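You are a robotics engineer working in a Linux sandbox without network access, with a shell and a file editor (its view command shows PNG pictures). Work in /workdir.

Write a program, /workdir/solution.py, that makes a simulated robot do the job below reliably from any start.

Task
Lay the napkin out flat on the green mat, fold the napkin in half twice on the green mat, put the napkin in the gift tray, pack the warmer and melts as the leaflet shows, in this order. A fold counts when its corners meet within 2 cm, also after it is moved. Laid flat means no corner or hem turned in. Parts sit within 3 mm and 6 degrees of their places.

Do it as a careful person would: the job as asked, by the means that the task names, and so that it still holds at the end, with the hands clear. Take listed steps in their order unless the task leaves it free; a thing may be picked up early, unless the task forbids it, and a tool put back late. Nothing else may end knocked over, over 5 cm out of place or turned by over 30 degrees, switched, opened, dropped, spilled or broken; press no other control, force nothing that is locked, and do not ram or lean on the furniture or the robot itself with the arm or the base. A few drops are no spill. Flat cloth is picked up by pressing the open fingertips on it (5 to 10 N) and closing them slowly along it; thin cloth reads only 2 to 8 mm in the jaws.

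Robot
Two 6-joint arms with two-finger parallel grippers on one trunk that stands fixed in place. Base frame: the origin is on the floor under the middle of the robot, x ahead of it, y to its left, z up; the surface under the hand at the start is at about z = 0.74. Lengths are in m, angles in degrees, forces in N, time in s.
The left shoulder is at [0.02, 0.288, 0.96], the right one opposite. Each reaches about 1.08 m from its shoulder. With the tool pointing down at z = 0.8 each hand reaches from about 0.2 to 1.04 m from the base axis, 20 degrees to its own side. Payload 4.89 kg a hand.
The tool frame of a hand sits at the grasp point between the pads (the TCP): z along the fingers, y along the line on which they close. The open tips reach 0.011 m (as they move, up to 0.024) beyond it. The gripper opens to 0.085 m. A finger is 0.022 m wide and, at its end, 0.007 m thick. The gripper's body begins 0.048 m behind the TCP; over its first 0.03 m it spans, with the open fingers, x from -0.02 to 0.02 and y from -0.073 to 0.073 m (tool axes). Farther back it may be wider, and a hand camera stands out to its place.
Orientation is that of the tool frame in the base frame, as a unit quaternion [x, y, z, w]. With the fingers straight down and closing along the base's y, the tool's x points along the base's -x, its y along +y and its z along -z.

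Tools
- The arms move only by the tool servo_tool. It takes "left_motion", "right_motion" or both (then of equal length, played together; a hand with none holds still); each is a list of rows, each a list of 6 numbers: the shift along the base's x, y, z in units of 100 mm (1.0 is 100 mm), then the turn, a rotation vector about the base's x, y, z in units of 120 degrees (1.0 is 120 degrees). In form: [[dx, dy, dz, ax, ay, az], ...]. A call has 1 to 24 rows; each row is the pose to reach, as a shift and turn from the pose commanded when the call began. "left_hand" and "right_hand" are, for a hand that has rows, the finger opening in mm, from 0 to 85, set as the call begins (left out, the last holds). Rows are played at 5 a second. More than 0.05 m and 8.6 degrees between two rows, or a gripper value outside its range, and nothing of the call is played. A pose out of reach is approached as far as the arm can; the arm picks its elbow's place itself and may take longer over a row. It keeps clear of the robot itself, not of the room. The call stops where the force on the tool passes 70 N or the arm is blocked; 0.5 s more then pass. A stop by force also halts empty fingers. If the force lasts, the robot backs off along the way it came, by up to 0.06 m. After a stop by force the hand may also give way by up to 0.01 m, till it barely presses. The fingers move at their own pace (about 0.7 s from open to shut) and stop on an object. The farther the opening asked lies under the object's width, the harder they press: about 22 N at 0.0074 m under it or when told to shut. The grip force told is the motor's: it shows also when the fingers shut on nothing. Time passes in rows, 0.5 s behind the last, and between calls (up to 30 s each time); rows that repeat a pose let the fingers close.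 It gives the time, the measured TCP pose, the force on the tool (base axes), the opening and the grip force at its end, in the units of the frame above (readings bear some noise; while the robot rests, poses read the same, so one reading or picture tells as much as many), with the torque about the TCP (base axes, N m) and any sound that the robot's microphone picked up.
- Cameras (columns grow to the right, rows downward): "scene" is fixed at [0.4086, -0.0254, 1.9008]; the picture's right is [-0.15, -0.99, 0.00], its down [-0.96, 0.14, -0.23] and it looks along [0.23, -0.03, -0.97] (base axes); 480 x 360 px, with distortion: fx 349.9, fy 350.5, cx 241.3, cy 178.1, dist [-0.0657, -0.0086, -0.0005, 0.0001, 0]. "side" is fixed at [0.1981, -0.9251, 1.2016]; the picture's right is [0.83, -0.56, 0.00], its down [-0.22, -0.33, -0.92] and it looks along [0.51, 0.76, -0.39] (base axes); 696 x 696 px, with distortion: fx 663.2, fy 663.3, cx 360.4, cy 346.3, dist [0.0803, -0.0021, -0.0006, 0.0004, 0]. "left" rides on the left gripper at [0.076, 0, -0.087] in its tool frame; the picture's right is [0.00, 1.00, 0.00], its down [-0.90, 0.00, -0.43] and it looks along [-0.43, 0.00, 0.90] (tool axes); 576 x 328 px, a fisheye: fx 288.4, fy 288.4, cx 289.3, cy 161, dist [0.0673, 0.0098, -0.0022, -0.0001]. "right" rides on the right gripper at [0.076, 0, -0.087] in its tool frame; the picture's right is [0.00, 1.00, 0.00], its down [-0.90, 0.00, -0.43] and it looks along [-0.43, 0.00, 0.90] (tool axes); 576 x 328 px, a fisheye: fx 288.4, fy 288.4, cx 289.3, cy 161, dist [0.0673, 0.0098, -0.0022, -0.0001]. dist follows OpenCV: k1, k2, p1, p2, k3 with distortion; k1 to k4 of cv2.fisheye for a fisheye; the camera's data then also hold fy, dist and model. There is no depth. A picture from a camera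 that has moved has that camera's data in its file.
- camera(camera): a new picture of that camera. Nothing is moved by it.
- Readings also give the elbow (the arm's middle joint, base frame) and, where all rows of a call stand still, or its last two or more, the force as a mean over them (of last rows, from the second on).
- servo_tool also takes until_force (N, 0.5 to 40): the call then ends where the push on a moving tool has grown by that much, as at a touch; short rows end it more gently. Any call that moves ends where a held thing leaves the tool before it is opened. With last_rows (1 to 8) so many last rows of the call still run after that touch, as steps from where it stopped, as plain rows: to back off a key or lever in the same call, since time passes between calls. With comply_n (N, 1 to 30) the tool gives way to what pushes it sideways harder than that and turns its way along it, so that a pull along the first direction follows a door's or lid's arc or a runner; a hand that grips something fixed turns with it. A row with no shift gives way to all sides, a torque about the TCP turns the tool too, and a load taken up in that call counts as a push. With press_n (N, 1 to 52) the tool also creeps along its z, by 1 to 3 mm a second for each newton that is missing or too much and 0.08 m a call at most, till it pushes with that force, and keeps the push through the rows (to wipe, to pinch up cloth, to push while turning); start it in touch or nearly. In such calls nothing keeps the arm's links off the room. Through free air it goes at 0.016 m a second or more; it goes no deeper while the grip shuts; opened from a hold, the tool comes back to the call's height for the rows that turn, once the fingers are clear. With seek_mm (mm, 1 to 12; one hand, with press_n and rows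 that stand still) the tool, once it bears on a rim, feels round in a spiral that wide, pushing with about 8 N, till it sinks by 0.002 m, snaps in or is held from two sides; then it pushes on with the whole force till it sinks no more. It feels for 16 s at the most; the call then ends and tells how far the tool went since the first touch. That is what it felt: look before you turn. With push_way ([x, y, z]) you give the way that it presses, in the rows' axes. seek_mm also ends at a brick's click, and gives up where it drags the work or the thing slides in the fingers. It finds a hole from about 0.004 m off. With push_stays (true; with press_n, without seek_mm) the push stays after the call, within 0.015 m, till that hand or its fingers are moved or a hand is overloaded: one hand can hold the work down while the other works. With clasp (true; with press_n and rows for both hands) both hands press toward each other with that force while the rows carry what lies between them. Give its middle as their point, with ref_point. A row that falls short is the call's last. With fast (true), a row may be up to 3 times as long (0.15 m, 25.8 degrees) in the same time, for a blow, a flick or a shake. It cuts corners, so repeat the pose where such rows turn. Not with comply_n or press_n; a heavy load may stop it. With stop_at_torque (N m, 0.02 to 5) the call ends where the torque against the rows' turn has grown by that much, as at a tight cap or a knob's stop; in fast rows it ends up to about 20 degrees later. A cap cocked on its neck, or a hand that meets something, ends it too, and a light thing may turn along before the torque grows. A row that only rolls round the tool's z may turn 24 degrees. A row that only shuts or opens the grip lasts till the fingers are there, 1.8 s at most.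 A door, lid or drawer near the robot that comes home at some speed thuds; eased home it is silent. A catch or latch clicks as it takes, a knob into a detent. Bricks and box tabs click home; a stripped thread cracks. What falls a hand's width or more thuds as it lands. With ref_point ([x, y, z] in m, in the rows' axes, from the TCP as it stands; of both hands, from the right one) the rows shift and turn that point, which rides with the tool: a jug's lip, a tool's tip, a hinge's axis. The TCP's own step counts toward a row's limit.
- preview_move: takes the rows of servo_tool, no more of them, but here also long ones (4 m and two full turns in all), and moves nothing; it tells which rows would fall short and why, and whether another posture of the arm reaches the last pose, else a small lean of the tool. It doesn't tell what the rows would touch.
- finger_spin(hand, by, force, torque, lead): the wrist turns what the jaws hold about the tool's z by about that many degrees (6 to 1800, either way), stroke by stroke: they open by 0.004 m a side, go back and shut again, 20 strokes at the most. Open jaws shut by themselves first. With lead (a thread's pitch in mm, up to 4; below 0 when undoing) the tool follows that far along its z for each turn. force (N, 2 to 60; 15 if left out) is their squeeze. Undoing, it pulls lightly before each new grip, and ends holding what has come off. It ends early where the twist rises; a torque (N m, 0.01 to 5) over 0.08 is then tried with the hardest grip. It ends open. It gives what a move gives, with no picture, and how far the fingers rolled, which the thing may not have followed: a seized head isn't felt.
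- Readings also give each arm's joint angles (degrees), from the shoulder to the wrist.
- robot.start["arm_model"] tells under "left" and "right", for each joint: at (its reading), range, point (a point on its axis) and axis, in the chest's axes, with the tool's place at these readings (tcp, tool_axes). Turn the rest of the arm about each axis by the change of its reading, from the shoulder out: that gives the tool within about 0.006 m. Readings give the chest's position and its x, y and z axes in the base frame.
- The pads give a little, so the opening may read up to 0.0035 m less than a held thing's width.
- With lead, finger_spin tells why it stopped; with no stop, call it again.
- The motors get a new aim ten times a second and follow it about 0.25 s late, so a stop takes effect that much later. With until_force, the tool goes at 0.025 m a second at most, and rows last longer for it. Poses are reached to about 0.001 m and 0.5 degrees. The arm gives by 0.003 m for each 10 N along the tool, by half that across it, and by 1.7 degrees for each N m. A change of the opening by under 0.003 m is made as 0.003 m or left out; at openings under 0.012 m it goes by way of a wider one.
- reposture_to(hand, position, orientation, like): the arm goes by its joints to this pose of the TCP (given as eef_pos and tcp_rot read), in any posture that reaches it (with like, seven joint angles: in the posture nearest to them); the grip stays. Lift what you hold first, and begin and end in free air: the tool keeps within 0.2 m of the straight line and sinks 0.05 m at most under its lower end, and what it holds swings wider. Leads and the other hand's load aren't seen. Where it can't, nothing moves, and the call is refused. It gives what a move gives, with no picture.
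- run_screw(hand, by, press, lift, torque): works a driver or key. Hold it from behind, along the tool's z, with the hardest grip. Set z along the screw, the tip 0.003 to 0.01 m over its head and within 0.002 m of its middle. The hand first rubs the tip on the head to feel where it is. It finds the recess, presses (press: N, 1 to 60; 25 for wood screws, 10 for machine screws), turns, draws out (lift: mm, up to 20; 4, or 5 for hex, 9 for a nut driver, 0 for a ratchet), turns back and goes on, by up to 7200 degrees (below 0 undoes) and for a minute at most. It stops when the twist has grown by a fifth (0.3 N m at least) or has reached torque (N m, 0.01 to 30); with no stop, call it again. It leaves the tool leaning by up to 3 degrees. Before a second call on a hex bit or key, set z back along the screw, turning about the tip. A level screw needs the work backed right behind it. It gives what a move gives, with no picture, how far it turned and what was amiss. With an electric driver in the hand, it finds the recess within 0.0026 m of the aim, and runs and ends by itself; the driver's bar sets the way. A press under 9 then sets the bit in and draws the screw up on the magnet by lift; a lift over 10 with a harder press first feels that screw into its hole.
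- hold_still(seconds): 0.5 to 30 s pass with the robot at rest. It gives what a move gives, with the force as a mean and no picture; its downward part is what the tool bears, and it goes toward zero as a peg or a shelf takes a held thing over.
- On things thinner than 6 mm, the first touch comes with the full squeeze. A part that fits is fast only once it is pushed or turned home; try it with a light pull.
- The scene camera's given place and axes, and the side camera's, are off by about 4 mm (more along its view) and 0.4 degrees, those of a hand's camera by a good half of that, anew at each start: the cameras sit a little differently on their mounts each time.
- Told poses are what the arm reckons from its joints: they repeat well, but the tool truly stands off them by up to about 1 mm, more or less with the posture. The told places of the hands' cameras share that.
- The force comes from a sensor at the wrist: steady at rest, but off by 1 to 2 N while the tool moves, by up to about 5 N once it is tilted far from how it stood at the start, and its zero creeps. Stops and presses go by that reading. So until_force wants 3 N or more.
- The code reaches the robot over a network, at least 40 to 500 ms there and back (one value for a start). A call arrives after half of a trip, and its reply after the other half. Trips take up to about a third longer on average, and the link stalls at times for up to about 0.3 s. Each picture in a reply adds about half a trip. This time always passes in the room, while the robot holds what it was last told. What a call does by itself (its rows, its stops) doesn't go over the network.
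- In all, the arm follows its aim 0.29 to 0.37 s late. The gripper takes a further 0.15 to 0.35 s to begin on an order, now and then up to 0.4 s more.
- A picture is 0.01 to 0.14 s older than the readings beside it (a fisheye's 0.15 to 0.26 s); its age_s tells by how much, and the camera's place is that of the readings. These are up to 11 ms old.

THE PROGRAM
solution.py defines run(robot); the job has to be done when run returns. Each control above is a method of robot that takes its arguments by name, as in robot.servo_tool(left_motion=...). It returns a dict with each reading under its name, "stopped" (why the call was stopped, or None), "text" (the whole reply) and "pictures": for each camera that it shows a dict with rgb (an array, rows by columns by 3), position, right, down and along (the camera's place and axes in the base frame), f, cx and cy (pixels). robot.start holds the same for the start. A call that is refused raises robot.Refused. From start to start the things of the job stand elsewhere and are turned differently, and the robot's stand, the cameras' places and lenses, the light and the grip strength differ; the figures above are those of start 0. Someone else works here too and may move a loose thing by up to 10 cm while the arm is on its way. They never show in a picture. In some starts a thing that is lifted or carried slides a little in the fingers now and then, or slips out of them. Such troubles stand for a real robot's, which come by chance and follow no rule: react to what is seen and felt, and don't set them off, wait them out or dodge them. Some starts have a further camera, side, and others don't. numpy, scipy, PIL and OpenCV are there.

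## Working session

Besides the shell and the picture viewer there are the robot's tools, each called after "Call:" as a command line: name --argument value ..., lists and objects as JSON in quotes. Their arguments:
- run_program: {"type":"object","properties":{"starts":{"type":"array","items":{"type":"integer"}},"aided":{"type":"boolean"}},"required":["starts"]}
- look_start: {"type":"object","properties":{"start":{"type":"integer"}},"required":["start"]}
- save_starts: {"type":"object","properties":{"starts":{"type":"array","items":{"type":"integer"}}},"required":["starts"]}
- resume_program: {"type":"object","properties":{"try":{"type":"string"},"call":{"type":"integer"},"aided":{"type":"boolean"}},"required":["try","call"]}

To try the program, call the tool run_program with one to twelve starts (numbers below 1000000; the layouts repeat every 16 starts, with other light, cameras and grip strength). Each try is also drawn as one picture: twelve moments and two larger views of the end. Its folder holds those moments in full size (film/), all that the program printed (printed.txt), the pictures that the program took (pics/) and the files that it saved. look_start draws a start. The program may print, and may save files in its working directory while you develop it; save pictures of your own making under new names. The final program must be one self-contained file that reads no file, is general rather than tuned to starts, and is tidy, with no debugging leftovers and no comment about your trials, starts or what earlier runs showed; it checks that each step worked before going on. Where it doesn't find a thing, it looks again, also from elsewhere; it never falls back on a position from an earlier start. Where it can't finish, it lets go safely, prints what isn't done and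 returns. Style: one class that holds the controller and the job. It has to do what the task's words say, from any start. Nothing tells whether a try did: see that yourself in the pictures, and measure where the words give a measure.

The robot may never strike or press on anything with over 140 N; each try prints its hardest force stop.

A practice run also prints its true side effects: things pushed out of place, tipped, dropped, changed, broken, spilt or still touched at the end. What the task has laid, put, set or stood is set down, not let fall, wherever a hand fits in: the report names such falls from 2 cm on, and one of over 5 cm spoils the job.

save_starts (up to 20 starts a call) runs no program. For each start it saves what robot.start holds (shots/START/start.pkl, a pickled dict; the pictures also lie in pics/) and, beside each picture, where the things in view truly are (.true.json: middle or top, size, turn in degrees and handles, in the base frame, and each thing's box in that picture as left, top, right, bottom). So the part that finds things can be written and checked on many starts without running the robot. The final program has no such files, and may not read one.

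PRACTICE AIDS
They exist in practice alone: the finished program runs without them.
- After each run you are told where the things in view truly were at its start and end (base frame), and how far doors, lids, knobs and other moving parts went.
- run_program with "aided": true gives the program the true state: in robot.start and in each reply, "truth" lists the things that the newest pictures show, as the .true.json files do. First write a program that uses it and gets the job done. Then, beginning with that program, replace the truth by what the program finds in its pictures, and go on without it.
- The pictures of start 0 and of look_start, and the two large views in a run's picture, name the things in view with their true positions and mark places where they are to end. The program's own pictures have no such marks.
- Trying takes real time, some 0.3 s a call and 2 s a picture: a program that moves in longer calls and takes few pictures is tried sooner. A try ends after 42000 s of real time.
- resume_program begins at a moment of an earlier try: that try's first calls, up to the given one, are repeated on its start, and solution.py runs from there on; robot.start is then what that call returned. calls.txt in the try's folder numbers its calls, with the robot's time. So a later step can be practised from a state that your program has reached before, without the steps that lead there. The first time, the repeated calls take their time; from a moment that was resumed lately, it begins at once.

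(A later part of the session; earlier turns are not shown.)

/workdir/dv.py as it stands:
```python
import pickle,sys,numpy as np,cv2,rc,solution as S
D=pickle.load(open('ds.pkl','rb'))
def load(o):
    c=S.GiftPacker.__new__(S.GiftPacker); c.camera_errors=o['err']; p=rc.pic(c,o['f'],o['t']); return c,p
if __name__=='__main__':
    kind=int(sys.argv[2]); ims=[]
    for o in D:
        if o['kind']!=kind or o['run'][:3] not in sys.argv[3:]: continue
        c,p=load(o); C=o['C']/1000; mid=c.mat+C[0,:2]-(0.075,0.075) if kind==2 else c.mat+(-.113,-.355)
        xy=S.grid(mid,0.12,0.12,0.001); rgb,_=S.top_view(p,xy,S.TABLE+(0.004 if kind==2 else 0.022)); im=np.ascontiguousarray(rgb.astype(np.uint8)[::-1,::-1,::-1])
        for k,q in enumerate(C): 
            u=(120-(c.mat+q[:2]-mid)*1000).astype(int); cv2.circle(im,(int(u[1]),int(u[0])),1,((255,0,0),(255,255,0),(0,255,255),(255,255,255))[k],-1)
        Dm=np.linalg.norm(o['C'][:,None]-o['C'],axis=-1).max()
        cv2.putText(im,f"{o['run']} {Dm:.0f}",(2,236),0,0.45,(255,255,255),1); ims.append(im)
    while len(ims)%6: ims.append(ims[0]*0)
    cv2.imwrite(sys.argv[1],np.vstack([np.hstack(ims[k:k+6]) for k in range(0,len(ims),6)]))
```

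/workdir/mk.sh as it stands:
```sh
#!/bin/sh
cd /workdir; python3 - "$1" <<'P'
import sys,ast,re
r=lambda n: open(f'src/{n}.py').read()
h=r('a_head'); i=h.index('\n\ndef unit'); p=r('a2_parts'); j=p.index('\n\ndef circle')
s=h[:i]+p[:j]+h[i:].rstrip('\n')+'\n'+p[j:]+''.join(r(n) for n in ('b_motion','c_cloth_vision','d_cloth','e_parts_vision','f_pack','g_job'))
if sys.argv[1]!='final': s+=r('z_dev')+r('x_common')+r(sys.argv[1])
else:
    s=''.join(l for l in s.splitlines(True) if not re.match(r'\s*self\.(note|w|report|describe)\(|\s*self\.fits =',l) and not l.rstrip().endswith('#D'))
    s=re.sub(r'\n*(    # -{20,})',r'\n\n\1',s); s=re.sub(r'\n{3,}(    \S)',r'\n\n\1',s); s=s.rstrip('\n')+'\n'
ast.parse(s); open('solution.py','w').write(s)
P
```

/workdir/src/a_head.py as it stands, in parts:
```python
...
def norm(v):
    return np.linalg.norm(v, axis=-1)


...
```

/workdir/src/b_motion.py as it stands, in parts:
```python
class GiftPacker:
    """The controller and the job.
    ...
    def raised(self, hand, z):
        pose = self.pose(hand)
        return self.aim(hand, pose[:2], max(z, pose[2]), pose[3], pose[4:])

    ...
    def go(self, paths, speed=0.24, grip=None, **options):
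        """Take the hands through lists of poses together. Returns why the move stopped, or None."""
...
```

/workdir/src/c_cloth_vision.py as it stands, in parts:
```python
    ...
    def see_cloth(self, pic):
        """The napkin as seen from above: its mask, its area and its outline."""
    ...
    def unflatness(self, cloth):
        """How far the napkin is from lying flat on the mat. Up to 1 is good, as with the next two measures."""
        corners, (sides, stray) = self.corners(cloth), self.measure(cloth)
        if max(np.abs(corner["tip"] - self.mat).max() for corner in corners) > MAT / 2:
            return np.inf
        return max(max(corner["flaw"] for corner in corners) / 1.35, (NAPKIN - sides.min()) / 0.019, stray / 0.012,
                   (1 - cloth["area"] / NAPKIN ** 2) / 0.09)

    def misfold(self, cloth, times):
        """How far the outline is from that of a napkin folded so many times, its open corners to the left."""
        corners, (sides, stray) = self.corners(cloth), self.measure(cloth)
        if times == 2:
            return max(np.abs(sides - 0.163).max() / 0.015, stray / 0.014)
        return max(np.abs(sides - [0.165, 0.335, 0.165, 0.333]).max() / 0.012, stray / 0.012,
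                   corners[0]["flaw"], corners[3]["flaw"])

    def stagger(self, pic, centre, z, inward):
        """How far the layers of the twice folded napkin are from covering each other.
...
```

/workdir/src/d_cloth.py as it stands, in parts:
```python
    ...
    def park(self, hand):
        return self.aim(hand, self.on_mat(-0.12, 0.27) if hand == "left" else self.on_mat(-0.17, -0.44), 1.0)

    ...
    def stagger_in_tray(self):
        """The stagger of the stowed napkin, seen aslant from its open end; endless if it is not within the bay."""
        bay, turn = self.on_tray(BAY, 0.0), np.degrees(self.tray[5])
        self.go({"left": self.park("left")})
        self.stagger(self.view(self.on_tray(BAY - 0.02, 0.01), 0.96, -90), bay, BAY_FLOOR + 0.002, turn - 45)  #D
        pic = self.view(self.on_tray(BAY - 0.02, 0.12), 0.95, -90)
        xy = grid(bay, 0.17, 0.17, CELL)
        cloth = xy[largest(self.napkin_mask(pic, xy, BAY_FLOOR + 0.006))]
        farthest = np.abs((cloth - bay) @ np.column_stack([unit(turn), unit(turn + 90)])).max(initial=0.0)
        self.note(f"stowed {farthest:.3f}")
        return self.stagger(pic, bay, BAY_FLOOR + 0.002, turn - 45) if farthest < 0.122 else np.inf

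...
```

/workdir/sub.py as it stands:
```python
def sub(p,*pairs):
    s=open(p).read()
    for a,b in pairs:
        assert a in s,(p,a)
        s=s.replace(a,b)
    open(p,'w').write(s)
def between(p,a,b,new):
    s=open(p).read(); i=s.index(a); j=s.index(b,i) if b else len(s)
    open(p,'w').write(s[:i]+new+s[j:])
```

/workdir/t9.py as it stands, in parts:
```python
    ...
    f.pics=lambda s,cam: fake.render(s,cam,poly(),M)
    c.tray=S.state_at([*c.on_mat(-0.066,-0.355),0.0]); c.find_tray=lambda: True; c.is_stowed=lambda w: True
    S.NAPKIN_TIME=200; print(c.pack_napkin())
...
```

```bash
cd /workdir && python3 - <<'E'
from sub import sub
sub('src/d_cloth.py',('''        self.go({"left": self.park("left")})
        self.stagger(self.view''','''        self.go({"left": self.park("left"), "right": self.raised("right", 0.95)}, grip={"right": 85})
        self.stagger(self.view'''))
sub('t9.py',("c.is_stowed=lambda w: True","c.keep=lambda s: print('tray',s); c.stagger_in_tray=(lambda o: lambda: (o(),0.5)[1])(c.stagger_in_tray)"))
E
./mk.sh run32; python3 t9.py 0 2>&1 | tail -32
cat > gt.py <<'E'
import numpy as np,solution as S
from dv import D,load
S.GiftPacker.note=lambda *a,**k:None
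for o in D:
    if o['kind']==1 and o['run'][:3] in('034','037','049','050') and o['open']>0.45:
        c,p=load(o); cl=c.see_cloth(p); C=o['C']; d=max(S.norm(C[0]-C[1]),S.norm(C[2]-C[3]))
        if d<100: print('%s:%.0f/%.2f'%(o['run'],d,c.misfold(cl,1)),end='  ')
print(); print([round(float(load(o)[0].unflatness(load(o)[0].see_cloth(load(o)[1]))),2) for o in D if o['kind']==0 and o['run'][:3] in('037','050')])
E
python3 gt.py
```

```text
[0s c1.5] N1 SEEN 0 0.2 0.1 0.2 0.2 [326 327 326 327] 0.003 area 0.1091 
[0s c4.6] N2 tips [[116, -148], [118, 178], [-209, 178], [-209, -147]]  
[0s c14.8] N3 hang 0.3062508620678266  
[0s c23.6] N4 SEEN 1 0.2 0.1 0.1 0.1 [156 333 162 332] 0.003 area 0.0544 
[1s c26.9] N5 ends [[-189.5, 47.0], [-189.5, -109.0], [-189.5, 50.0], [-189.5, -112.0]]  
[1s c31.7] N6 swept 0.002 0.002  
[1s c33.6] N7 lifted area 0.0229 
[1s c35.7] N8 ends [[142.0, 50.0], [143.5, -112.0], [143.3, 50.2], [143.7, -111.8]]  
[1s c37.0] N9 ends [[143.3, 50.2], [143.7, -111.8], [143.4, 50.1], [143.6, -111.9]]  
[1s c38.7] N10 down  
[1s c39.6] N11 opened  
[1s c43.9] N12 brushed  
[1s c49.5] N13 brushed  
[2s c57.2] N14 stagger short 0 creases 0 longest 162 at [141.  49.]  
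[2s c57.2] N15 SEEN 2 0.1 0.2 0.1 0.1 [162 162 162 161] 0.003 area 0.0268 
[2s c60.5] N16 ends [[-18.5, 50.0], [-18.5, -112.0], [-18.5, 50.0], [-18.5, -112.0]]  
[2s c68.0] N17 swept 0.002 0.002  
[2s c72.3] N18 swung 0.002 0.002  
[2s c75.0] N19 over  
[2s c77.1] N20 landed  
[2s c78.9] N21 unpleated  
[2s c96.2] N22 stowed 0.000  
tray 0.5
True
034_52:25/0.87  034_53:8/0.64  034_54:13/0.41  034_54:19/1.35  034_55:7/0.46  034_55:10/0.50  034_55:14/1.46  034_56:11/0.46  034_56:11/1.47  034_57:10/0.78  034_58:32/2.20  034_60:12/0.97  034_62:7/0.46  034_63:13/1.01  037_64:11/0.48  037_64:11/0.46  037_64:11/0.48  037_65:16/0.66  037_66:7/0.46  037_69:8/0.56  037_70:14/0.71  037_71:12/0.70  037_72:9/0.59  037_73:12/0.78  037_74:16/0.62  037_75:56/0.59  049_77:31/1.71  049_77:10/0.59  049_79:20/0.70  049_82:26/1.73  049_83:25/1.16  049_85:10/0.62  049_86:11/0.71  049_87:7/0.56  050_66:8/0.58  050_70:23/1.55  050_71:10/0.56  050_72:7/0.46  050_73:24/1.56  050_75:36/1.58  050_77:17/1.25  050_83:9/0.97  050_85:10/0.38  050_86:12/0.97  050_87:24/1.21  
[0.58, 0.62, 0.7, 0.97, 0.58, 0.61, 0.63, 0.57, 0.49, 0.68, 0.92, 0.68, 0.78, 0.63, 0.97, 0.81, 0.82, 0.64, 0.63, 0.88, 0.88, 0.5]
```

Call:
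run_program --starts '[88,89,90,91,92,93,94,95,96,97,99,100]' --aided true

```text
start 88: the program ran to its end; ended at 550 s after 288 calls; force stops 0; side effects: gift napkin is still touched; picture: runs/051_start88/film.png
truly, at the start (base frame, m): napkin middle [0.666, 0.094, 0.764], its own corners [[0.575, 0.089, 0.742], [0.624, -0.003, 0.741], [0.619, 0.026, 0.744], [0.714, 0.221, 0.754]], 21% lying open; green mat top [0.648, 0.148, 0.74], turned -90.0 degrees; gift tray top [0.535, -0.207, 0.758], turned -90.0 degrees; beeswax tealight middle [0.488, -0.377, 0.764], turned -90.0 degrees; melt warmer middle [0.691, -0.377, 0.781], turned -73.0 degrees; warmer dish middle [0.72, -0.478, 0.762], turned 21.0 degrees; pink wax melt middle [0.574, -0.464, 0.762], turned 95.0 degrees; green wax melt middle [0.602, -0.396, 0.762], turned -163.0 degrees; orange wax melt middle [0.509, -0.512, 0.762], turned -90.0 degrees; purple wax melt middle [0.521, -0.449, 0.762], turned 180.0 degrees; red wax melt middle [0.423, -0.405, 0.762], turned 90.0 degrees; gift tray middle [0.582, -0.207, 0.765], turned -90.0 degrees; gift board middle [0.586, -0.322, 0.746], turned -90.0 degrees; gift leaflet middle [0.929, -0.262, 0.873], turned -107.0 degrees
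truly, at the end (base frame, m): napkin middle [0.558, 0.107, 0.999], its own corners [[0.649, 0.072, 0.918], [0.546, 0.1, 1.172], [0.604, 0.095, 0.927], [0.496, 0.094, 0.794]], 12% lying open; green mat top [0.648, 0.148, 0.74], turned -90.0 degrees; gift tray top [0.535, -0.207, 0.758], turned -90.0 degrees; beeswax tealight middle [0.489, -0.377, 0.764], turned -90.0 degrees; melt warmer middle [0.691, -0.377, 0.781], turned -73.0 degrees; warmer dish middle [0.72, -0.478, 0.762], turned 21.0 degrees; pink wax melt middle [0.574, -0.464, 0.762], turned 95.0 degrees; green wax melt middle [0.602, -0.396, 0.762], turned -163.0 degrees; orange wax melt middle [0.509, -0.512, 0.762], turned -90.0 degrees; purple wax melt middle [0.521, -0.449, 0.762], turned 180.0 degrees; red wax melt middle [0.423, -0.405, 0.762], turned 90.0 degrees; gift board middle [0.586, -0.322, 0.746], turned -90.0 degrees; gift tray middle [0.582, -0.207, 0.765], turned -90.0 degrees
cap

start 89: the program ran to its end; ended at 562 s after 286 calls; force stops 0; side effects: gift napkin is still touched; picture: runs/051_start89/film.png
truly, at the start (base frame, m): napkin middle [0.748, 0.209, 0.764], its own corners [[0.652, 0.206, 0.741], [0.734, 0.134, 0.741], [0.696, 0.156, 0.769], [0.799, 0.336, 0.741]], 19% lying open; green mat top [0.798, 0.248, 0.74], turned -90.0 degrees; gift tray top [0.685, -0.107, 0.758], turned -90.0 degrees; beeswax tealight middle [0.638, -0.277, 0.764], turned -90.0 degrees; melt warmer middle [0.846, -0.275, 0.781], turned -178.0 degrees; warmer dish middle [0.794, -0.404, 0.762], turned 107.0 degrees; pink wax melt middle [0.723, -0.251, 0.762], turned 107.0 degrees; green wax melt middle [0.884, -0.372, 0.762], turned 4.0 degrees; orange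 wax melt middle [0.764, -0.299, 0.762], turned -89.0 degrees; purple wax melt middle [0.678, -0.355, 0.762], turned -94.0 degrees; red wax melt middle [0.589, -0.447, 0.762], turned 141.0 degrees; gift board middle [0.736, -0.222, 0.746], turned -90.0 degrees; gift tray middle [0.732, -0.107, 0.765], turned -90.0 degrees
truly, at the end (base frame, m): napkin middle [0.819, 0.28, 0.747], its own corners [[1.032, 0.372, 0.771], [0.799, 0.202, 0.749], [0.658, 0.169, 0.749], [0.75, 0.262, 0.74]], 31% lying open; green mat top [0.798, 0.248, 0.74], turned -90.0 degrees; gift tray top [0.685, -0.107, 0.758], turned -90.0 degrees; beeswax tealight middle [0.639, -0.277, 0.764], turned -90.0 degrees; melt warmer middle [0.846, -0.275, 0.781], turned -178.0 degrees; warmer dish middle [0.794, -0.404, 0.762], turned 107.0 degrees; pink wax melt middle [0.723, -0.251, 0.762], turned 107.0 degrees; green wax melt middle [0.884, -0.372, 0.762], turned 4.0 degrees; orange wax melt middle [0.764, -0.299, 0.762], turned -89.0 degrees; purple wax melt middle [0.678, -0.355, 0.762], turned -94.0 degrees; red wax melt middle [0.589, -0.447, 0.762], turned 141.0 degrees; gift tray middle [0.732, -0.107, 0.765], turned -90.0 degrees; gift board middle [0.736, -0.222, 0.746], turned -90.0 degrees
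cap

start 90: the program ran to its end; ended at 550 s after 275 calls; force stops 0; side effects: none; picture: runs/051_start90/film.png
truly, at the start (base frame, m): napkin middle [0.718, 0.178, 0.764], its own corners [[0.618, 0.175, 0.749], [0.705, 0.099, 0.741], [0.67, 0.14, 0.78], [0.78, 0.305, 0.749]], 20% lying open; green mat top [0.748, 0.148, 0.74], turned -90.0 degrees; gift tray top [0.635, -0.207, 0.758], turned -90.0 degrees; beeswax tealight middle [0.623, -0.403, 0.764], turned -13.0 degrees; melt warmer middle [0.813, -0.376, 0.781], turned -101.0 degrees; warmer dish middle [0.769, -0.497, 0.762], turned -90.0 degrees; pink wax melt middle [0.693, -0.463, 0.762], turned 22.0 degrees; green wax melt middle [0.709, -0.41, 0.762], turned 2.0 degrees; orange wax melt middle [0.609, -0.512, 0.762], turned -90.0 degrees; purple wax melt middle [0.838, -0.478, 0.762], turned 45.0 degrees; red wax melt middle [0.539, -0.519, 0.762], turned 88.0 degrees; gift board middle [0.686, -0.322, 0.746], turned -90.0 degrees; gift tray middle [0.682, -0.207, 0.765], turned -90.0 degrees; blue t-shirt middle [0.877, -0.697, 0.775], its own corners (two of the hem, then the upper outer ends) [[0.796, -0.692, 0.742], [0.872, -0.674, 0.741], [0.893, -0.795, 0.741], [0.816, -0.624, 0.743]], the middle of its top edge [0.969, -0.75, 0.742], 17% lying open
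truly, at the end (base frame, m): napkin middle [0.823, 0.114, 0.744], its own corners [[0.891, 0.205, 0.744], [0.889, 0.207, 0.747], [0.905, 0.181, 0.746], [0.892, 0.2, 0.741]], 25% lying open; green mat top [0.748, 0.148, 0.74], turned -90.0 degrees; gift tray top [0.635, -0.207, 0.758], turned -90.0 degrees; beeswax tealight middle [0.623, -0.403, 0.764], turned -13.0 degrees; melt warmer middle [0.813, -0.376, 0.781], turned -101.0 degrees; warmer dish middle [0.769, -0.497, 0.762], turned -90.0 degrees; pink wax melt middle [0.693, -0.463, 0.762], turned 22.0 degrees; green wax melt middle [0.709, -0.41, 0.762], turned 2.0 degrees; orange wax melt middle [0.609, -0.512, 0.762], turned -90.0 degrees; purple wax melt middle [0.838, -0.478, 0.762], turned 45.0 degrees; red wax melt middle [0.539, -0.519, 0.762], turned 88.0 degrees; gift board middle [0.686, -0.322, 0.746], turned -90.0 degrees; gift tray middle [0.682, -0.207, 0.765], turned -90.0 degrees
cap

start 91: the program ran to its end; ended at 572 s after 287 calls; force stops 0; side effects: gift napkin is still touched; picture: runs/051_start91/film.png
truly, at the start (base frame, m): napkin middle [0.716, 0.134, 0.76], its own corners [[0.609, 0.141, 0.744], [0.667, 0.072, 0.741], [0.692, 0.065, 0.757], [0.815, 0.228, 0.757]], 25% lying open; green mat top [0.748, 0.148, 0.74], turned -90.0 degrees; gift tray top [0.635, -0.207, 0.758], turned -90.0 degrees; beeswax tealight middle [0.635, -0.355, 0.764], turned -84.0 degrees; melt warmer middle [0.769, -0.397, 0.781], turned -90.0 degrees; warmer dish middle [0.75, -0.494, 0.762], turned 36.0 degrees; pink wax melt middle [0.679, -0.512, 0.762], turned -90.0 degrees; green wax melt middle [0.834, -0.436, 0.762], turned -124.0 degrees; orange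 wax melt middle [0.598, -0.448, 0.762], turned -60.0 degrees; purple wax melt middle [0.676, -0.42, 0.762], turned 25.0 degrees; red wax melt middle [0.53, -0.396, 0.762], turned -110.0 degrees; gift tray middle [0.682, -0.207, 0.765], turned -90.0 degrees; gift board middle [0.686, -0.322, 0.746], turned -90.0 degrees
truly, at the end (base frame, m): napkin middle [0.668, 0.161, 0.755], its own corners [[0.602, 0.128, 0.741], [0.58, 0.106, 0.752], [0.806, 0.192, 0.752], [0.699, 0.129, 0.753]], 25% lying open; green mat top [0.748, 0.148, 0.74], turned -90.0 degrees; gift tray top [0.635, -0.207, 0.758], turned -90.0 degrees; beeswax tealight middle [0.635, -0.355, 0.764], turned -84.0 degrees; melt warmer middle [0.769, -0.397, 0.781], turned -90.0 degrees; warmer dish middle [0.75, -0.494, 0.762], turned 36.0 degrees; pink wax melt middle [0.679, -0.512, 0.762], turned -90.0 degrees; green wax melt middle [0.834, -0.436, 0.762], turned -124.0 degrees; orange wax melt middle [0.598, -0.448, 0.762], turned -60.0 degrees; purple wax melt middle [0.676, -0.42, 0.762], turned 25.0 degrees; red wax melt middle [0.53, -0.396, 0.762], turned -110.0 degrees; gift board middle [0.686, -0.322, 0.746], turned -90.0 degrees; gift tray middle [0.682, -0.207, 0.765], turned -90.0 degrees
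cap

start 92: the program ran to its end; ended at 563 s after 275 calls; force stops 0; side effects: gift napkin is still touched; picture: runs/051_start92/film.png
truly, at the start (base frame, m): napkin middle [0.615, 0.292, 0.763], its own corners [[0.543, 0.35, 0.743], [0.581, 0.238, 0.741], [0.591, 0.274, 0.801], [0.759, 0.303, 0.741]], 23% lying open; green mat top [0.598, 0.248, 0.74], turned -90.0 degrees; gift tray top [0.485, -0.107, 0.758], turned -90.0 degrees; beeswax tealight middle [0.69, -0.369, 0.764], turned 170.0 degrees; melt warmer middle [0.619, -0.297, 0.781], turned -90.0 degrees; warmer dish middle [0.619, -0.397, 0.762], turned -90.0 degrees; pink wax melt middle [0.468, -0.327, 0.762], turned 128.0 degrees; green wax melt middle [0.448, -0.381, 0.762], turned -81.0 degrees; orange wax melt middle [0.531, -0.4, 0.762], turned -59.0 degrees; purple wax melt middle [0.523, -0.324, 0.762], turned 85.0 degrees; red wax melt middle [0.398, -0.4, 0.762], turned -180.0 degrees; gift board middle [0.536, -0.222, 0.746], turned -90.0 degrees; gift tray middle [0.532, -0.107, 0.765], turned -90.0 degrees; gift leaflet middle [0.88, -0.136, 0.873], turned -99.0 degrees
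truly, at the end (base frame, m): napkin middle [0.63, 0.247, 0.748], its own corners [[0.509, 0.263, 0.742], [0.676, 0.459, 0.776], [0.537, 0.212, 0.742], [0.623, 0.075, 0.741]], 50% lying open; green mat top [0.598, 0.248, 0.74], turned -90.0 degrees; gift tray top [0.485, -0.107, 0.758], turned -90.0 degrees; beeswax tealight middle [0.69, -0.369, 0.764], turned 170.0 degrees; melt warmer middle [0.619, -0.297, 0.781], turned -90.0 degrees; warmer dish middle [0.619, -0.397, 0.762], turned -90.0 degrees; pink wax melt middle [0.468, -0.327, 0.762], turned 128.0 degrees; green wax melt middle [0.448, -0.381, 0.762], turned -81.0 degrees; orange wax melt middle [0.531, -0.4, 0.762], turned -59.0 degrees; purple wax melt middle [0.523, -0.324, 0.762], turned 85.0 degrees; red wax melt middle [0.398, -0.4, 0.762], turned -180.0 degrees; gift tray middle [0.532, -0.107, 0.765], turned -90.0 degrees; gift leaflet middle [0.88, -0.136, 0.873], turned -99.0 degrees; gift board middle [0.536, -0.222, 0.746], turned -90.0 degrees
cap

start 93: the program ran to its end; ended at 710 s after 359 calls; force stops 0; side effects: gift napkin on the floor; picture: runs/051_start93/film.png
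truly, at the start (base frame, m): napkin middle [0.689, 0.273, 0.763], its own corners [[0.604, 0.328, 0.741], [0.645, 0.228, 0.741], [0.636, 0.258, 0.799], [0.771, 0.376, 0.746]], 20% lying open; green mat top [0.648, 0.248, 0.74], turned -90.0 degrees; gift tray top [0.535, -0.107, 0.758], turned -90.0 degrees; beeswax tealight middle [0.488, -0.277, 0.764], turned -90.0 degrees; melt warmer middle [0.703, -0.271, 0.781], turned -6.0 degrees; warmer dish middle [0.703, -0.367, 0.762], turned -3.0 degrees; pink wax melt middle [0.567, -0.411, 0.762], turned -168.0 degrees; green wax melt middle [0.577, -0.257, 0.762], turned 31.0 degrees; orange wax melt middle [0.529, -0.353, 0.762], turned 114.0 degrees; purple wax melt middle [0.589, -0.332, 0.762], turned -41.0 degrees; red wax melt middle [0.43, -0.429, 0.762], turned -139.0 degrees; gift board middle [0.586, -0.222, 0.746], turned -90.0 degrees; gift leaflet middle [0.916, -0.214, 0.873], turned -89.0 degrees; gift tray middle [0.582, -0.107, 0.765], turned -90.0 degrees; blue t-shirt middle [0.777, -0.597, 0.775], its own corners (two of the hem, then the upper outer ends) [[0.696, -0.592, 0.742], [0.772, -0.574, 0.741], [0.793, -0.695, 0.741], [0.716, -0.524, 0.743]], the middle of its top edge [0.869, -0.65, 0.742], 17% lying open
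truly, at the end (base frame, m): napkin middle [0.311, 0.185, 0.014], its own corners [[0.385, 0.169, 0.018], [0.207, 0.165, 0.001], [0.289, 0.303, 0.004], [0.328, 0.301, 0.001]], 25% lying open; green mat top [0.648, 0.248, 0.74], turned -90.0 degrees; gift tray top [0.535, -0.107, 0.758], turned -90.0 degrees; beeswax tealight middle [0.489, -0.277, 0.764], turned -90.0 degrees; melt warmer middle [0.703, -0.271, 0.781], turned -6.0 degrees; warmer dish middle [0.703, -0.367, 0.762], turned -3.0 degrees; pink wax melt middle [0.567, -0.411, 0.762], turned -168.0 degrees; green wax melt middle [0.577, -0.257, 0.762], turned 31.0 degrees; orange wax melt middle [0.529, -0.353, 0.762], turned 114.0 degrees; purple wax melt middle [0.589, -0.332, 0.762], turned -41.0 degrees; red wax melt middle [0.43, -0.429, 0.762], turned -139.0 degrees; gift board middle [0.586, -0.222, 0.746], turned -90.0 degrees; gift tray middle [0.582, -0.107, 0.765], turned -90.0 degrees
cap

start 94: the program ran to its end; ended at 571 s after 293 calls; force stops 0; side effects: gift napkin is still touched; picture: runs/051_start94/film.png
truly, at the start (base frame, m): napkin middle [0.635, 0.229, 0.765], its own corners [[0.542, 0.234, 0.741], [0.607, 0.173, 0.741], [0.592, 0.174, 0.741], [0.672, 0.349, 0.753]], 17% lying open; green mat top [0.698, 0.248, 0.74], turned -90.0 degrees; gift tray top [0.585, -0.107, 0.758], turned -90.0 degrees; beeswax tealight middle [0.538, -0.277, 0.764], turned -90.0 degrees; melt warmer middle [0.708, -0.28, 0.781], turned 44.0 degrees; warmer dish middle [0.719, -0.397, 0.762], turned -90.0 degrees; pink wax melt middle [0.629, -0.412, 0.762], turned -90.0 degrees; green wax melt middle [0.61, -0.288, 0.762], turned 123.0 degrees; orange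 wax melt middle [0.559, -0.412, 0.762], turned -90.0 degrees; purple wax melt middle [0.629, -0.342, 0.762], turned -90.0 degrees; red wax melt middle [0.492, -0.46, 0.762], turned 130.0 degrees; gift board middle [0.636, -0.222, 0.746], turned -90.0 degrees; gift tray middle [0.632, -0.107, 0.765], turned -90.0 degrees
truly, at the end (base frame, m): napkin middle [0.427, 0.136, 1.075], its own corners [[0.407, 0.196, 0.902], [0.465, 0.154, 1.183], [0.428, 0.189, 1.211], [0.412, 0.229, 0.973]], 9% lying open; green mat top [0.698, 0.248, 0.74], turned -90.0 degrees; gift tray top [0.585, -0.107, 0.758], turned -90.0 degrees; beeswax tealight middle [0.539, -0.277, 0.764], turned -90.0 degrees; melt warmer middle [0.708, -0.28, 0.781], turned 44.0 degrees; warmer dish middle [0.719, -0.397, 0.762], turned -90.0 degrees; pink wax melt middle [0.629, -0.412, 0.762], turned -90.0 degrees; green wax melt middle [0.61, -0.288, 0.762], turned 123.0 degrees; orange wax melt middle [0.559, -0.412, 0.762], turned -90.0 degrees; purple wax melt middle [0.629, -0.342, 0.762], turned -90.0 degrees; red wax melt middle [0.492, -0.46, 0.762], turned 130.0 degrees; gift board middle [0.636, -0.222, 0.746], turned -90.0 degrees; gift tray middle [0.632, -0.107, 0.765], turned -90.0 degrees
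cap

start 95: the program ran to its end; ended at 546 s after 304 calls; force stops 0; side effects: gift napkin is still touched; picture: runs/051_start95/film.png
truly, at the start (base frame, m): napkin middle [0.735, 0.15, 0.761], its own corners [[0.647, 0.212, 0.747], [0.703, 0.104, 0.741], [0.697, 0.116, 0.783], [0.866, 0.132, 0.741]], 22% lying open; green mat top [0.798, 0.148, 0.74], turned -90.0 degrees; gift tray top [0.685, -0.207, 0.758], turned -90.0 degrees; beeswax tealight middle [0.639, -0.377, 0.764], turned -90.0 degrees; melt warmer middle [0.834, -0.372, 0.781], turned 168.0 degrees; warmer dish middle [0.864, -0.462, 0.762], turned -171.0 degrees; pink wax melt middle [0.709, -0.499, 0.762], turned -124.0 degrees; green wax melt middle [0.689, -0.368, 0.762], turned 110.0 degrees; orange wax melt middle [0.669, -0.428, 0.762], turned -171.0 degrees; purple wax melt middle [0.8, -0.509, 0.762], turned -5.0 degrees; red wax melt middle [0.613, -0.497, 0.762], turned -94.0 degrees; gift board middle [0.736, -0.322, 0.746], turned -90.0 degrees; gift tray middle [0.732, -0.207, 0.765], turned -90.0 degrees
truly, at the end (base frame, m): napkin middle [0.841, 0.193, 0.745], its own corners [[0.722, 0.03, 0.753], [0.805, 0.131, 0.741], [1.049, 0.29, 0.776], [0.802, 0.143, 0.741]], 33% lying open; green mat top [0.798, 0.148, 0.74], turned -90.0 degrees; gift tray top [0.685, -0.207, 0.758], turned -90.0 degrees; beeswax tealight middle [0.639, -0.377, 0.764], turned -90.0 degrees; melt warmer middle [0.834, -0.372, 0.781], turned 168.0 degrees; warmer dish middle [0.864, -0.462, 0.762], turned -171.0 degrees; pink wax melt middle [0.709, -0.499, 0.762], turned -124.0 degrees; green wax melt middle [0.689, -0.368, 0.762], turned 110.0 degrees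; orange wax melt middle [0.669, -0.428, 0.762], turned -171.0 degrees; purple wax melt middle [0.8, -0.509, 0.762], turned -5.0 degrees; red wax melt middle [0.613, -0.497, 0.762], turned -94.0 degrees; gift tray middle [0.732, -0.207, 0.765], turned -90.0 degrees; gift board middle [0.736, -0.322, 0.746], turned -90.0 degrees
cap

start 96: the program ran to its end; ended at 583 s after 279 calls; force stops 0; side effects: gift napkin is still touched; picture: runs/051_start96/film.png
truly, at the start (base frame, m): napkin middle [0.656, 0.025, 0.761], its own corners [[0.571, 0.098, 0.744], [0.616, -0.027, 0.741], [0.626, 0.018, 0.798], [0.782, -0.001, 0.741]], 22% lying open; green mat top [0.698, 0.098, 0.74], turned -90.0 degrees; gift tray top [0.585, -0.257, 0.758], turned -90.0 degrees; beeswax tealight middle [0.576, -0.491, 0.764], turned 82.0 degrees; melt warmer middle [0.647, -0.421, 0.781], turned 72.0 degrees; warmer dish middle [0.765, -0.538, 0.762], turned 105.0 degrees; pink wax melt middle [0.69, -0.522, 0.762], turned -168.0 degrees; green wax melt middle [0.548, -0.424, 0.762], turned -122.0 degrees; orange wax melt middle [0.72, -0.461, 0.762], turned 161.0 degrees; purple wax melt middle [0.635, -0.543, 0.762], turned 88.0 degrees; red wax melt middle [0.494, -0.531, 0.762], turned -80.0 degrees; gift board middle [0.636, -0.372, 0.746], turned -90.0 degrees; gift tray middle [0.632, -0.257, 0.765], turned -90.0 degrees
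truly, at the end (base frame, m): napkin middle [0.645, 0.136, 0.753], its own corners [[0.792, 0.311, 0.741], [0.786, -0.003, 0.741], [0.479, -0.027, 0.748], [0.502, 0.271, 0.817]], 86% lying open; green mat top [0.698, 0.098, 0.74], turned -90.0 degrees; gift tray top [0.585, -0.257, 0.758], turned -90.0 degrees; beeswax tealight middle [0.576, -0.491, 0.764], turned 82.0 degrees; melt warmer middle [0.647, -0.421, 0.781], turned 72.0 degrees; warmer dish middle [0.765, -0.538, 0.762], turned 105.0 degrees; pink wax melt middle [0.69, -0.522, 0.762], turned -168.0 degrees; green wax melt middle [0.548, -0.424, 0.762], turned -122.0 degrees; orange wax melt middle [0.72, -0.461, 0.762], turned 161.0 degrees; purple wax melt middle [0.635, -0.543, 0.762], turned 88.0 degrees; red wax melt middle [0.494, -0.531, 0.762], turned -80.0 degrees
cap

start 97: the program ran to its end; ended at 553 s after 325 calls; force stops 0; side effects: gift napkin is still touched; picture: runs/051_start97/film.png
truly, at the start (base frame, m): napkin middle [0.806, 0.08, 0.762], its own corners [[0.712, 0.128, 0.741], [0.775, 0.023, 0.741], [0.767, 0.044, 0.778], [0.95, 0.137, 0.741]], 23% lying open; green mat top [0.798, 0.148, 0.74], turned -90.0 degrees; gift tray top [0.685, -0.207, 0.758], turned -90.0 degrees; beeswax tealight middle [0.638, -0.377, 0.764], turned -90.0 degrees; melt warmer middle [0.819, -0.397, 0.781], turned -90.0 degrees; warmer dish middle [0.833, -0.477, 0.762], turned -19.0 degrees; pink wax melt middle [0.881, -0.359, 0.762], turned -55.0 degrees; green wax melt middle [0.729, -0.372, 0.762], turned -90.0 degrees; orange wax melt middle [0.659, -0.512, 0.762], turned -90.0 degrees; purple wax melt middle [0.691, -0.423, 0.762], turned -19.0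 degrees; red wax melt middle [0.569, -0.381, 0.762], turned 104.0 degrees; gift board middle [0.736, -0.322, 0.746], turned -90.0 degrees; gift tray middle [0.732, -0.207, 0.765], turned -90.0 degrees
truly, at the end (base frame, m): napkin middle [0.683, -0.192, 0.809], its own corners [[0.61, -0.102, 0.765], [0.601, -0.135, 0.76], [0.637, -0.166, 0.79], [0.616, -0.158, 0.827]], 18% lying open; green mat top [0.798, 0.148, 0.74], turned -90.0 degrees; gift tray top [0.685, -0.207, 0.758], turned -90.0 degrees; beeswax tealight middle [0.639, -0.377, 0.764], turned -90.0 degrees; melt warmer middle [0.819, -0.397, 0.781], turned -90.0 degrees; warmer dish middle [0.833, -0.477, 0.762], turned -19.0 degrees; pink wax melt middle [0.881, -0.359, 0.762], turned -55.0 degrees; green wax melt middle [0.729, -0.372, 0.762], turned -90.0 degrees; orange wax melt middle [0.659, -0.512, 0.762], turned -90.0 degrees; purple wax melt middle [0.691, -0.423, 0.762], turned -19.0 degrees; red wax melt middle [0.569, -0.381, 0.762], turned 104.0 degrees; gift tray middle [0.732, -0.207, 0.765], turned -90.0 degrees; gift board middle [0.736, -0.322, 0.746], turned -90.0 degrees; gift leaflet middle [1.047, -0.301, 0.873], turned -86.0 degrees
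cap

start 99: the program ran to its end; ended at 566 s after 308 calls; force stops 0; side effects: gift napkin is still touched; picture: runs/051_start99/film.png
truly, at the start (base frame, m): napkin middle [0.622, 0.118, 0.765], its own corners [[0.561, 0.192, 0.753], [0.588, 0.094, 0.741], [0.559, 0.118, 0.771], [0.707, 0.107, 0.779]], 17% lying open; green mat top [0.648, 0.098, 0.74], turned -90.0 degrees; gift tray top [0.535, -0.257, 0.758], turned -90.0 degrees; beeswax tealight middle [0.502, -0.446, 0.764], turned -140.0 degrees; melt warmer middle [0.709, -0.466, 0.781], turned 17.0 degrees; warmer dish middle [0.624, -0.527, 0.762], turned -170.0 degrees; pink wax melt middle [0.557, -0.549, 0.762], turned -90.0 degrees; green wax melt middle [0.639, -0.448, 0.762], turned -47.0 degrees; orange wax melt middle [0.536, -0.502, 0.762], turned 97.0 degrees; purple wax melt middle [0.575, -0.406, 0.762], turned 141.0 degrees; red wax melt middle [0.449, -0.53, 0.762], turned -137.0 degrees; gift board middle [0.586, -0.372, 0.746], turned -90.0 degrees; gift tray middle [0.582, -0.257, 0.765], turned -90.0 degrees; gift leaflet middle [0.937, -0.357, 0.873], turned -78.0 degrees
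truly, at the end (base frame, m): napkin middle [0.606, 0.097, 0.743], its own corners [[0.427, 0.253, 0.744], [0.465, -0.054, 0.754], [0.771, -0.06, 0.761], [0.706, 0.202, 0.742]], 85% lying open; green mat top [0.648, 0.098, 0.74], turned -90.0 degrees; gift tray top [0.535, -0.257, 0.758], turned -90.0 degrees; beeswax tealight middle [0.502, -0.446, 0.764], turned -140.0 degrees; melt warmer middle [0.709, -0.466, 0.781], turned 17.0 degrees; warmer dish middle [0.624, -0.527, 0.762], turned -170.0 degrees; pink wax melt middle [0.557, -0.549, 0.762], turned -90.0 degrees; green wax melt middle [0.639, -0.448, 0.762], turned -47.0 degrees; orange wax melt middle [0.536, -0.502, 0.762], turned 97.0 degrees; purple wax melt middle [0.575, -0.406, 0.762], turned 141.0 degrees; red wax melt middle [0.449, -0.53, 0.762], turned -137.0 degrees; gift tray middle [0.582, -0.257, 0.765], turned -90.0 degrees; gift board middle [0.586, -0.372, 0.746], turned -90.0 degrees; gift leaflet middle [0.937, -0.357, 0.873], turned -78.0 degrees
cap

start 100: the program ran to its end; ended at 589 s after 273 calls; force stops 0; side effects: gift napkin is still touched; picture: runs/051_start100/film.png
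truly, at the start (base frame, m): napkin middle [0.788, 0.305, 0.762], its own corners [[0.717, 0.354, 0.748], [0.738, 0.261, 0.741], [0.724, 0.298, 0.748], [0.841, 0.342, 0.781]], 18% lying open; green mat top [0.748, 0.298, 0.74], turned -90.0 degrees; gift tray top [0.635, -0.057, 0.758], turned -90.0 degrees; beeswax tealight middle [0.588, -0.227, 0.764], turned -90.0 degrees; melt warmer middle [0.811, -0.226, 0.781], turned -159.0 degrees; warmer dish middle [0.769, -0.347, 0.762], turned -90.0 degrees; pink wax melt middle [0.679, -0.362, 0.762], turned -90.0 degrees; green wax melt middle [0.737, -0.232, 0.762], turned 13.0 degrees; orange wax melt middle [0.651, -0.298, 0.762], turned 160.0 degrees; purple wax melt middle [0.702, -0.305, 0.762], turned -172.0 degrees; red wax melt middle [0.532, -0.409, 0.762], turned 41.0 degrees; gift board middle [0.686, -0.172, 0.746], turned -90.0 degrees; gift tray middle [0.682, -0.057, 0.765], turned -90.0 degrees
truly, at the end (base frame, m): napkin middle [0.659, 0.271, 1.087], its own corners [[0.615, 0.206, 1.215], [0.628, 0.208, 1.224], [0.614, 0.218, 0.962], [0.633, 0.254, 0.935]], 14% lying open; green mat top [0.748, 0.298, 0.74], turned -90.0 degrees; gift tray top [0.635, -0.057, 0.758], turned -90.0 degrees; beeswax tealight middle [0.588, -0.227, 0.764], turned -90.0 degrees; melt warmer middle [0.811, -0.226, 0.781], turned -159.0 degrees; warmer dish middle [0.769, -0.347, 0.762], turned -90.0 degrees; pink wax melt middle [0.679, -0.362, 0.762], turned -90.0 degrees; green wax melt middle [0.737, -0.232, 0.762], turned 13.0 degrees; orange wax melt middle [0.651, -0.298, 0.762], turned 160.0 degrees; purple wax melt middle [0.702, -0.305, 0.762], turned -172.0 degrees; red wax melt middle [0.532,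 -0.409, 0.762], turned 41.0 degrees; gift board middle [0.686, -0.172, 0.746], turned -90.0 degrees; gift tray middle [0.682, -0.057, 0.765], turned -90.0 degrees
cap
```

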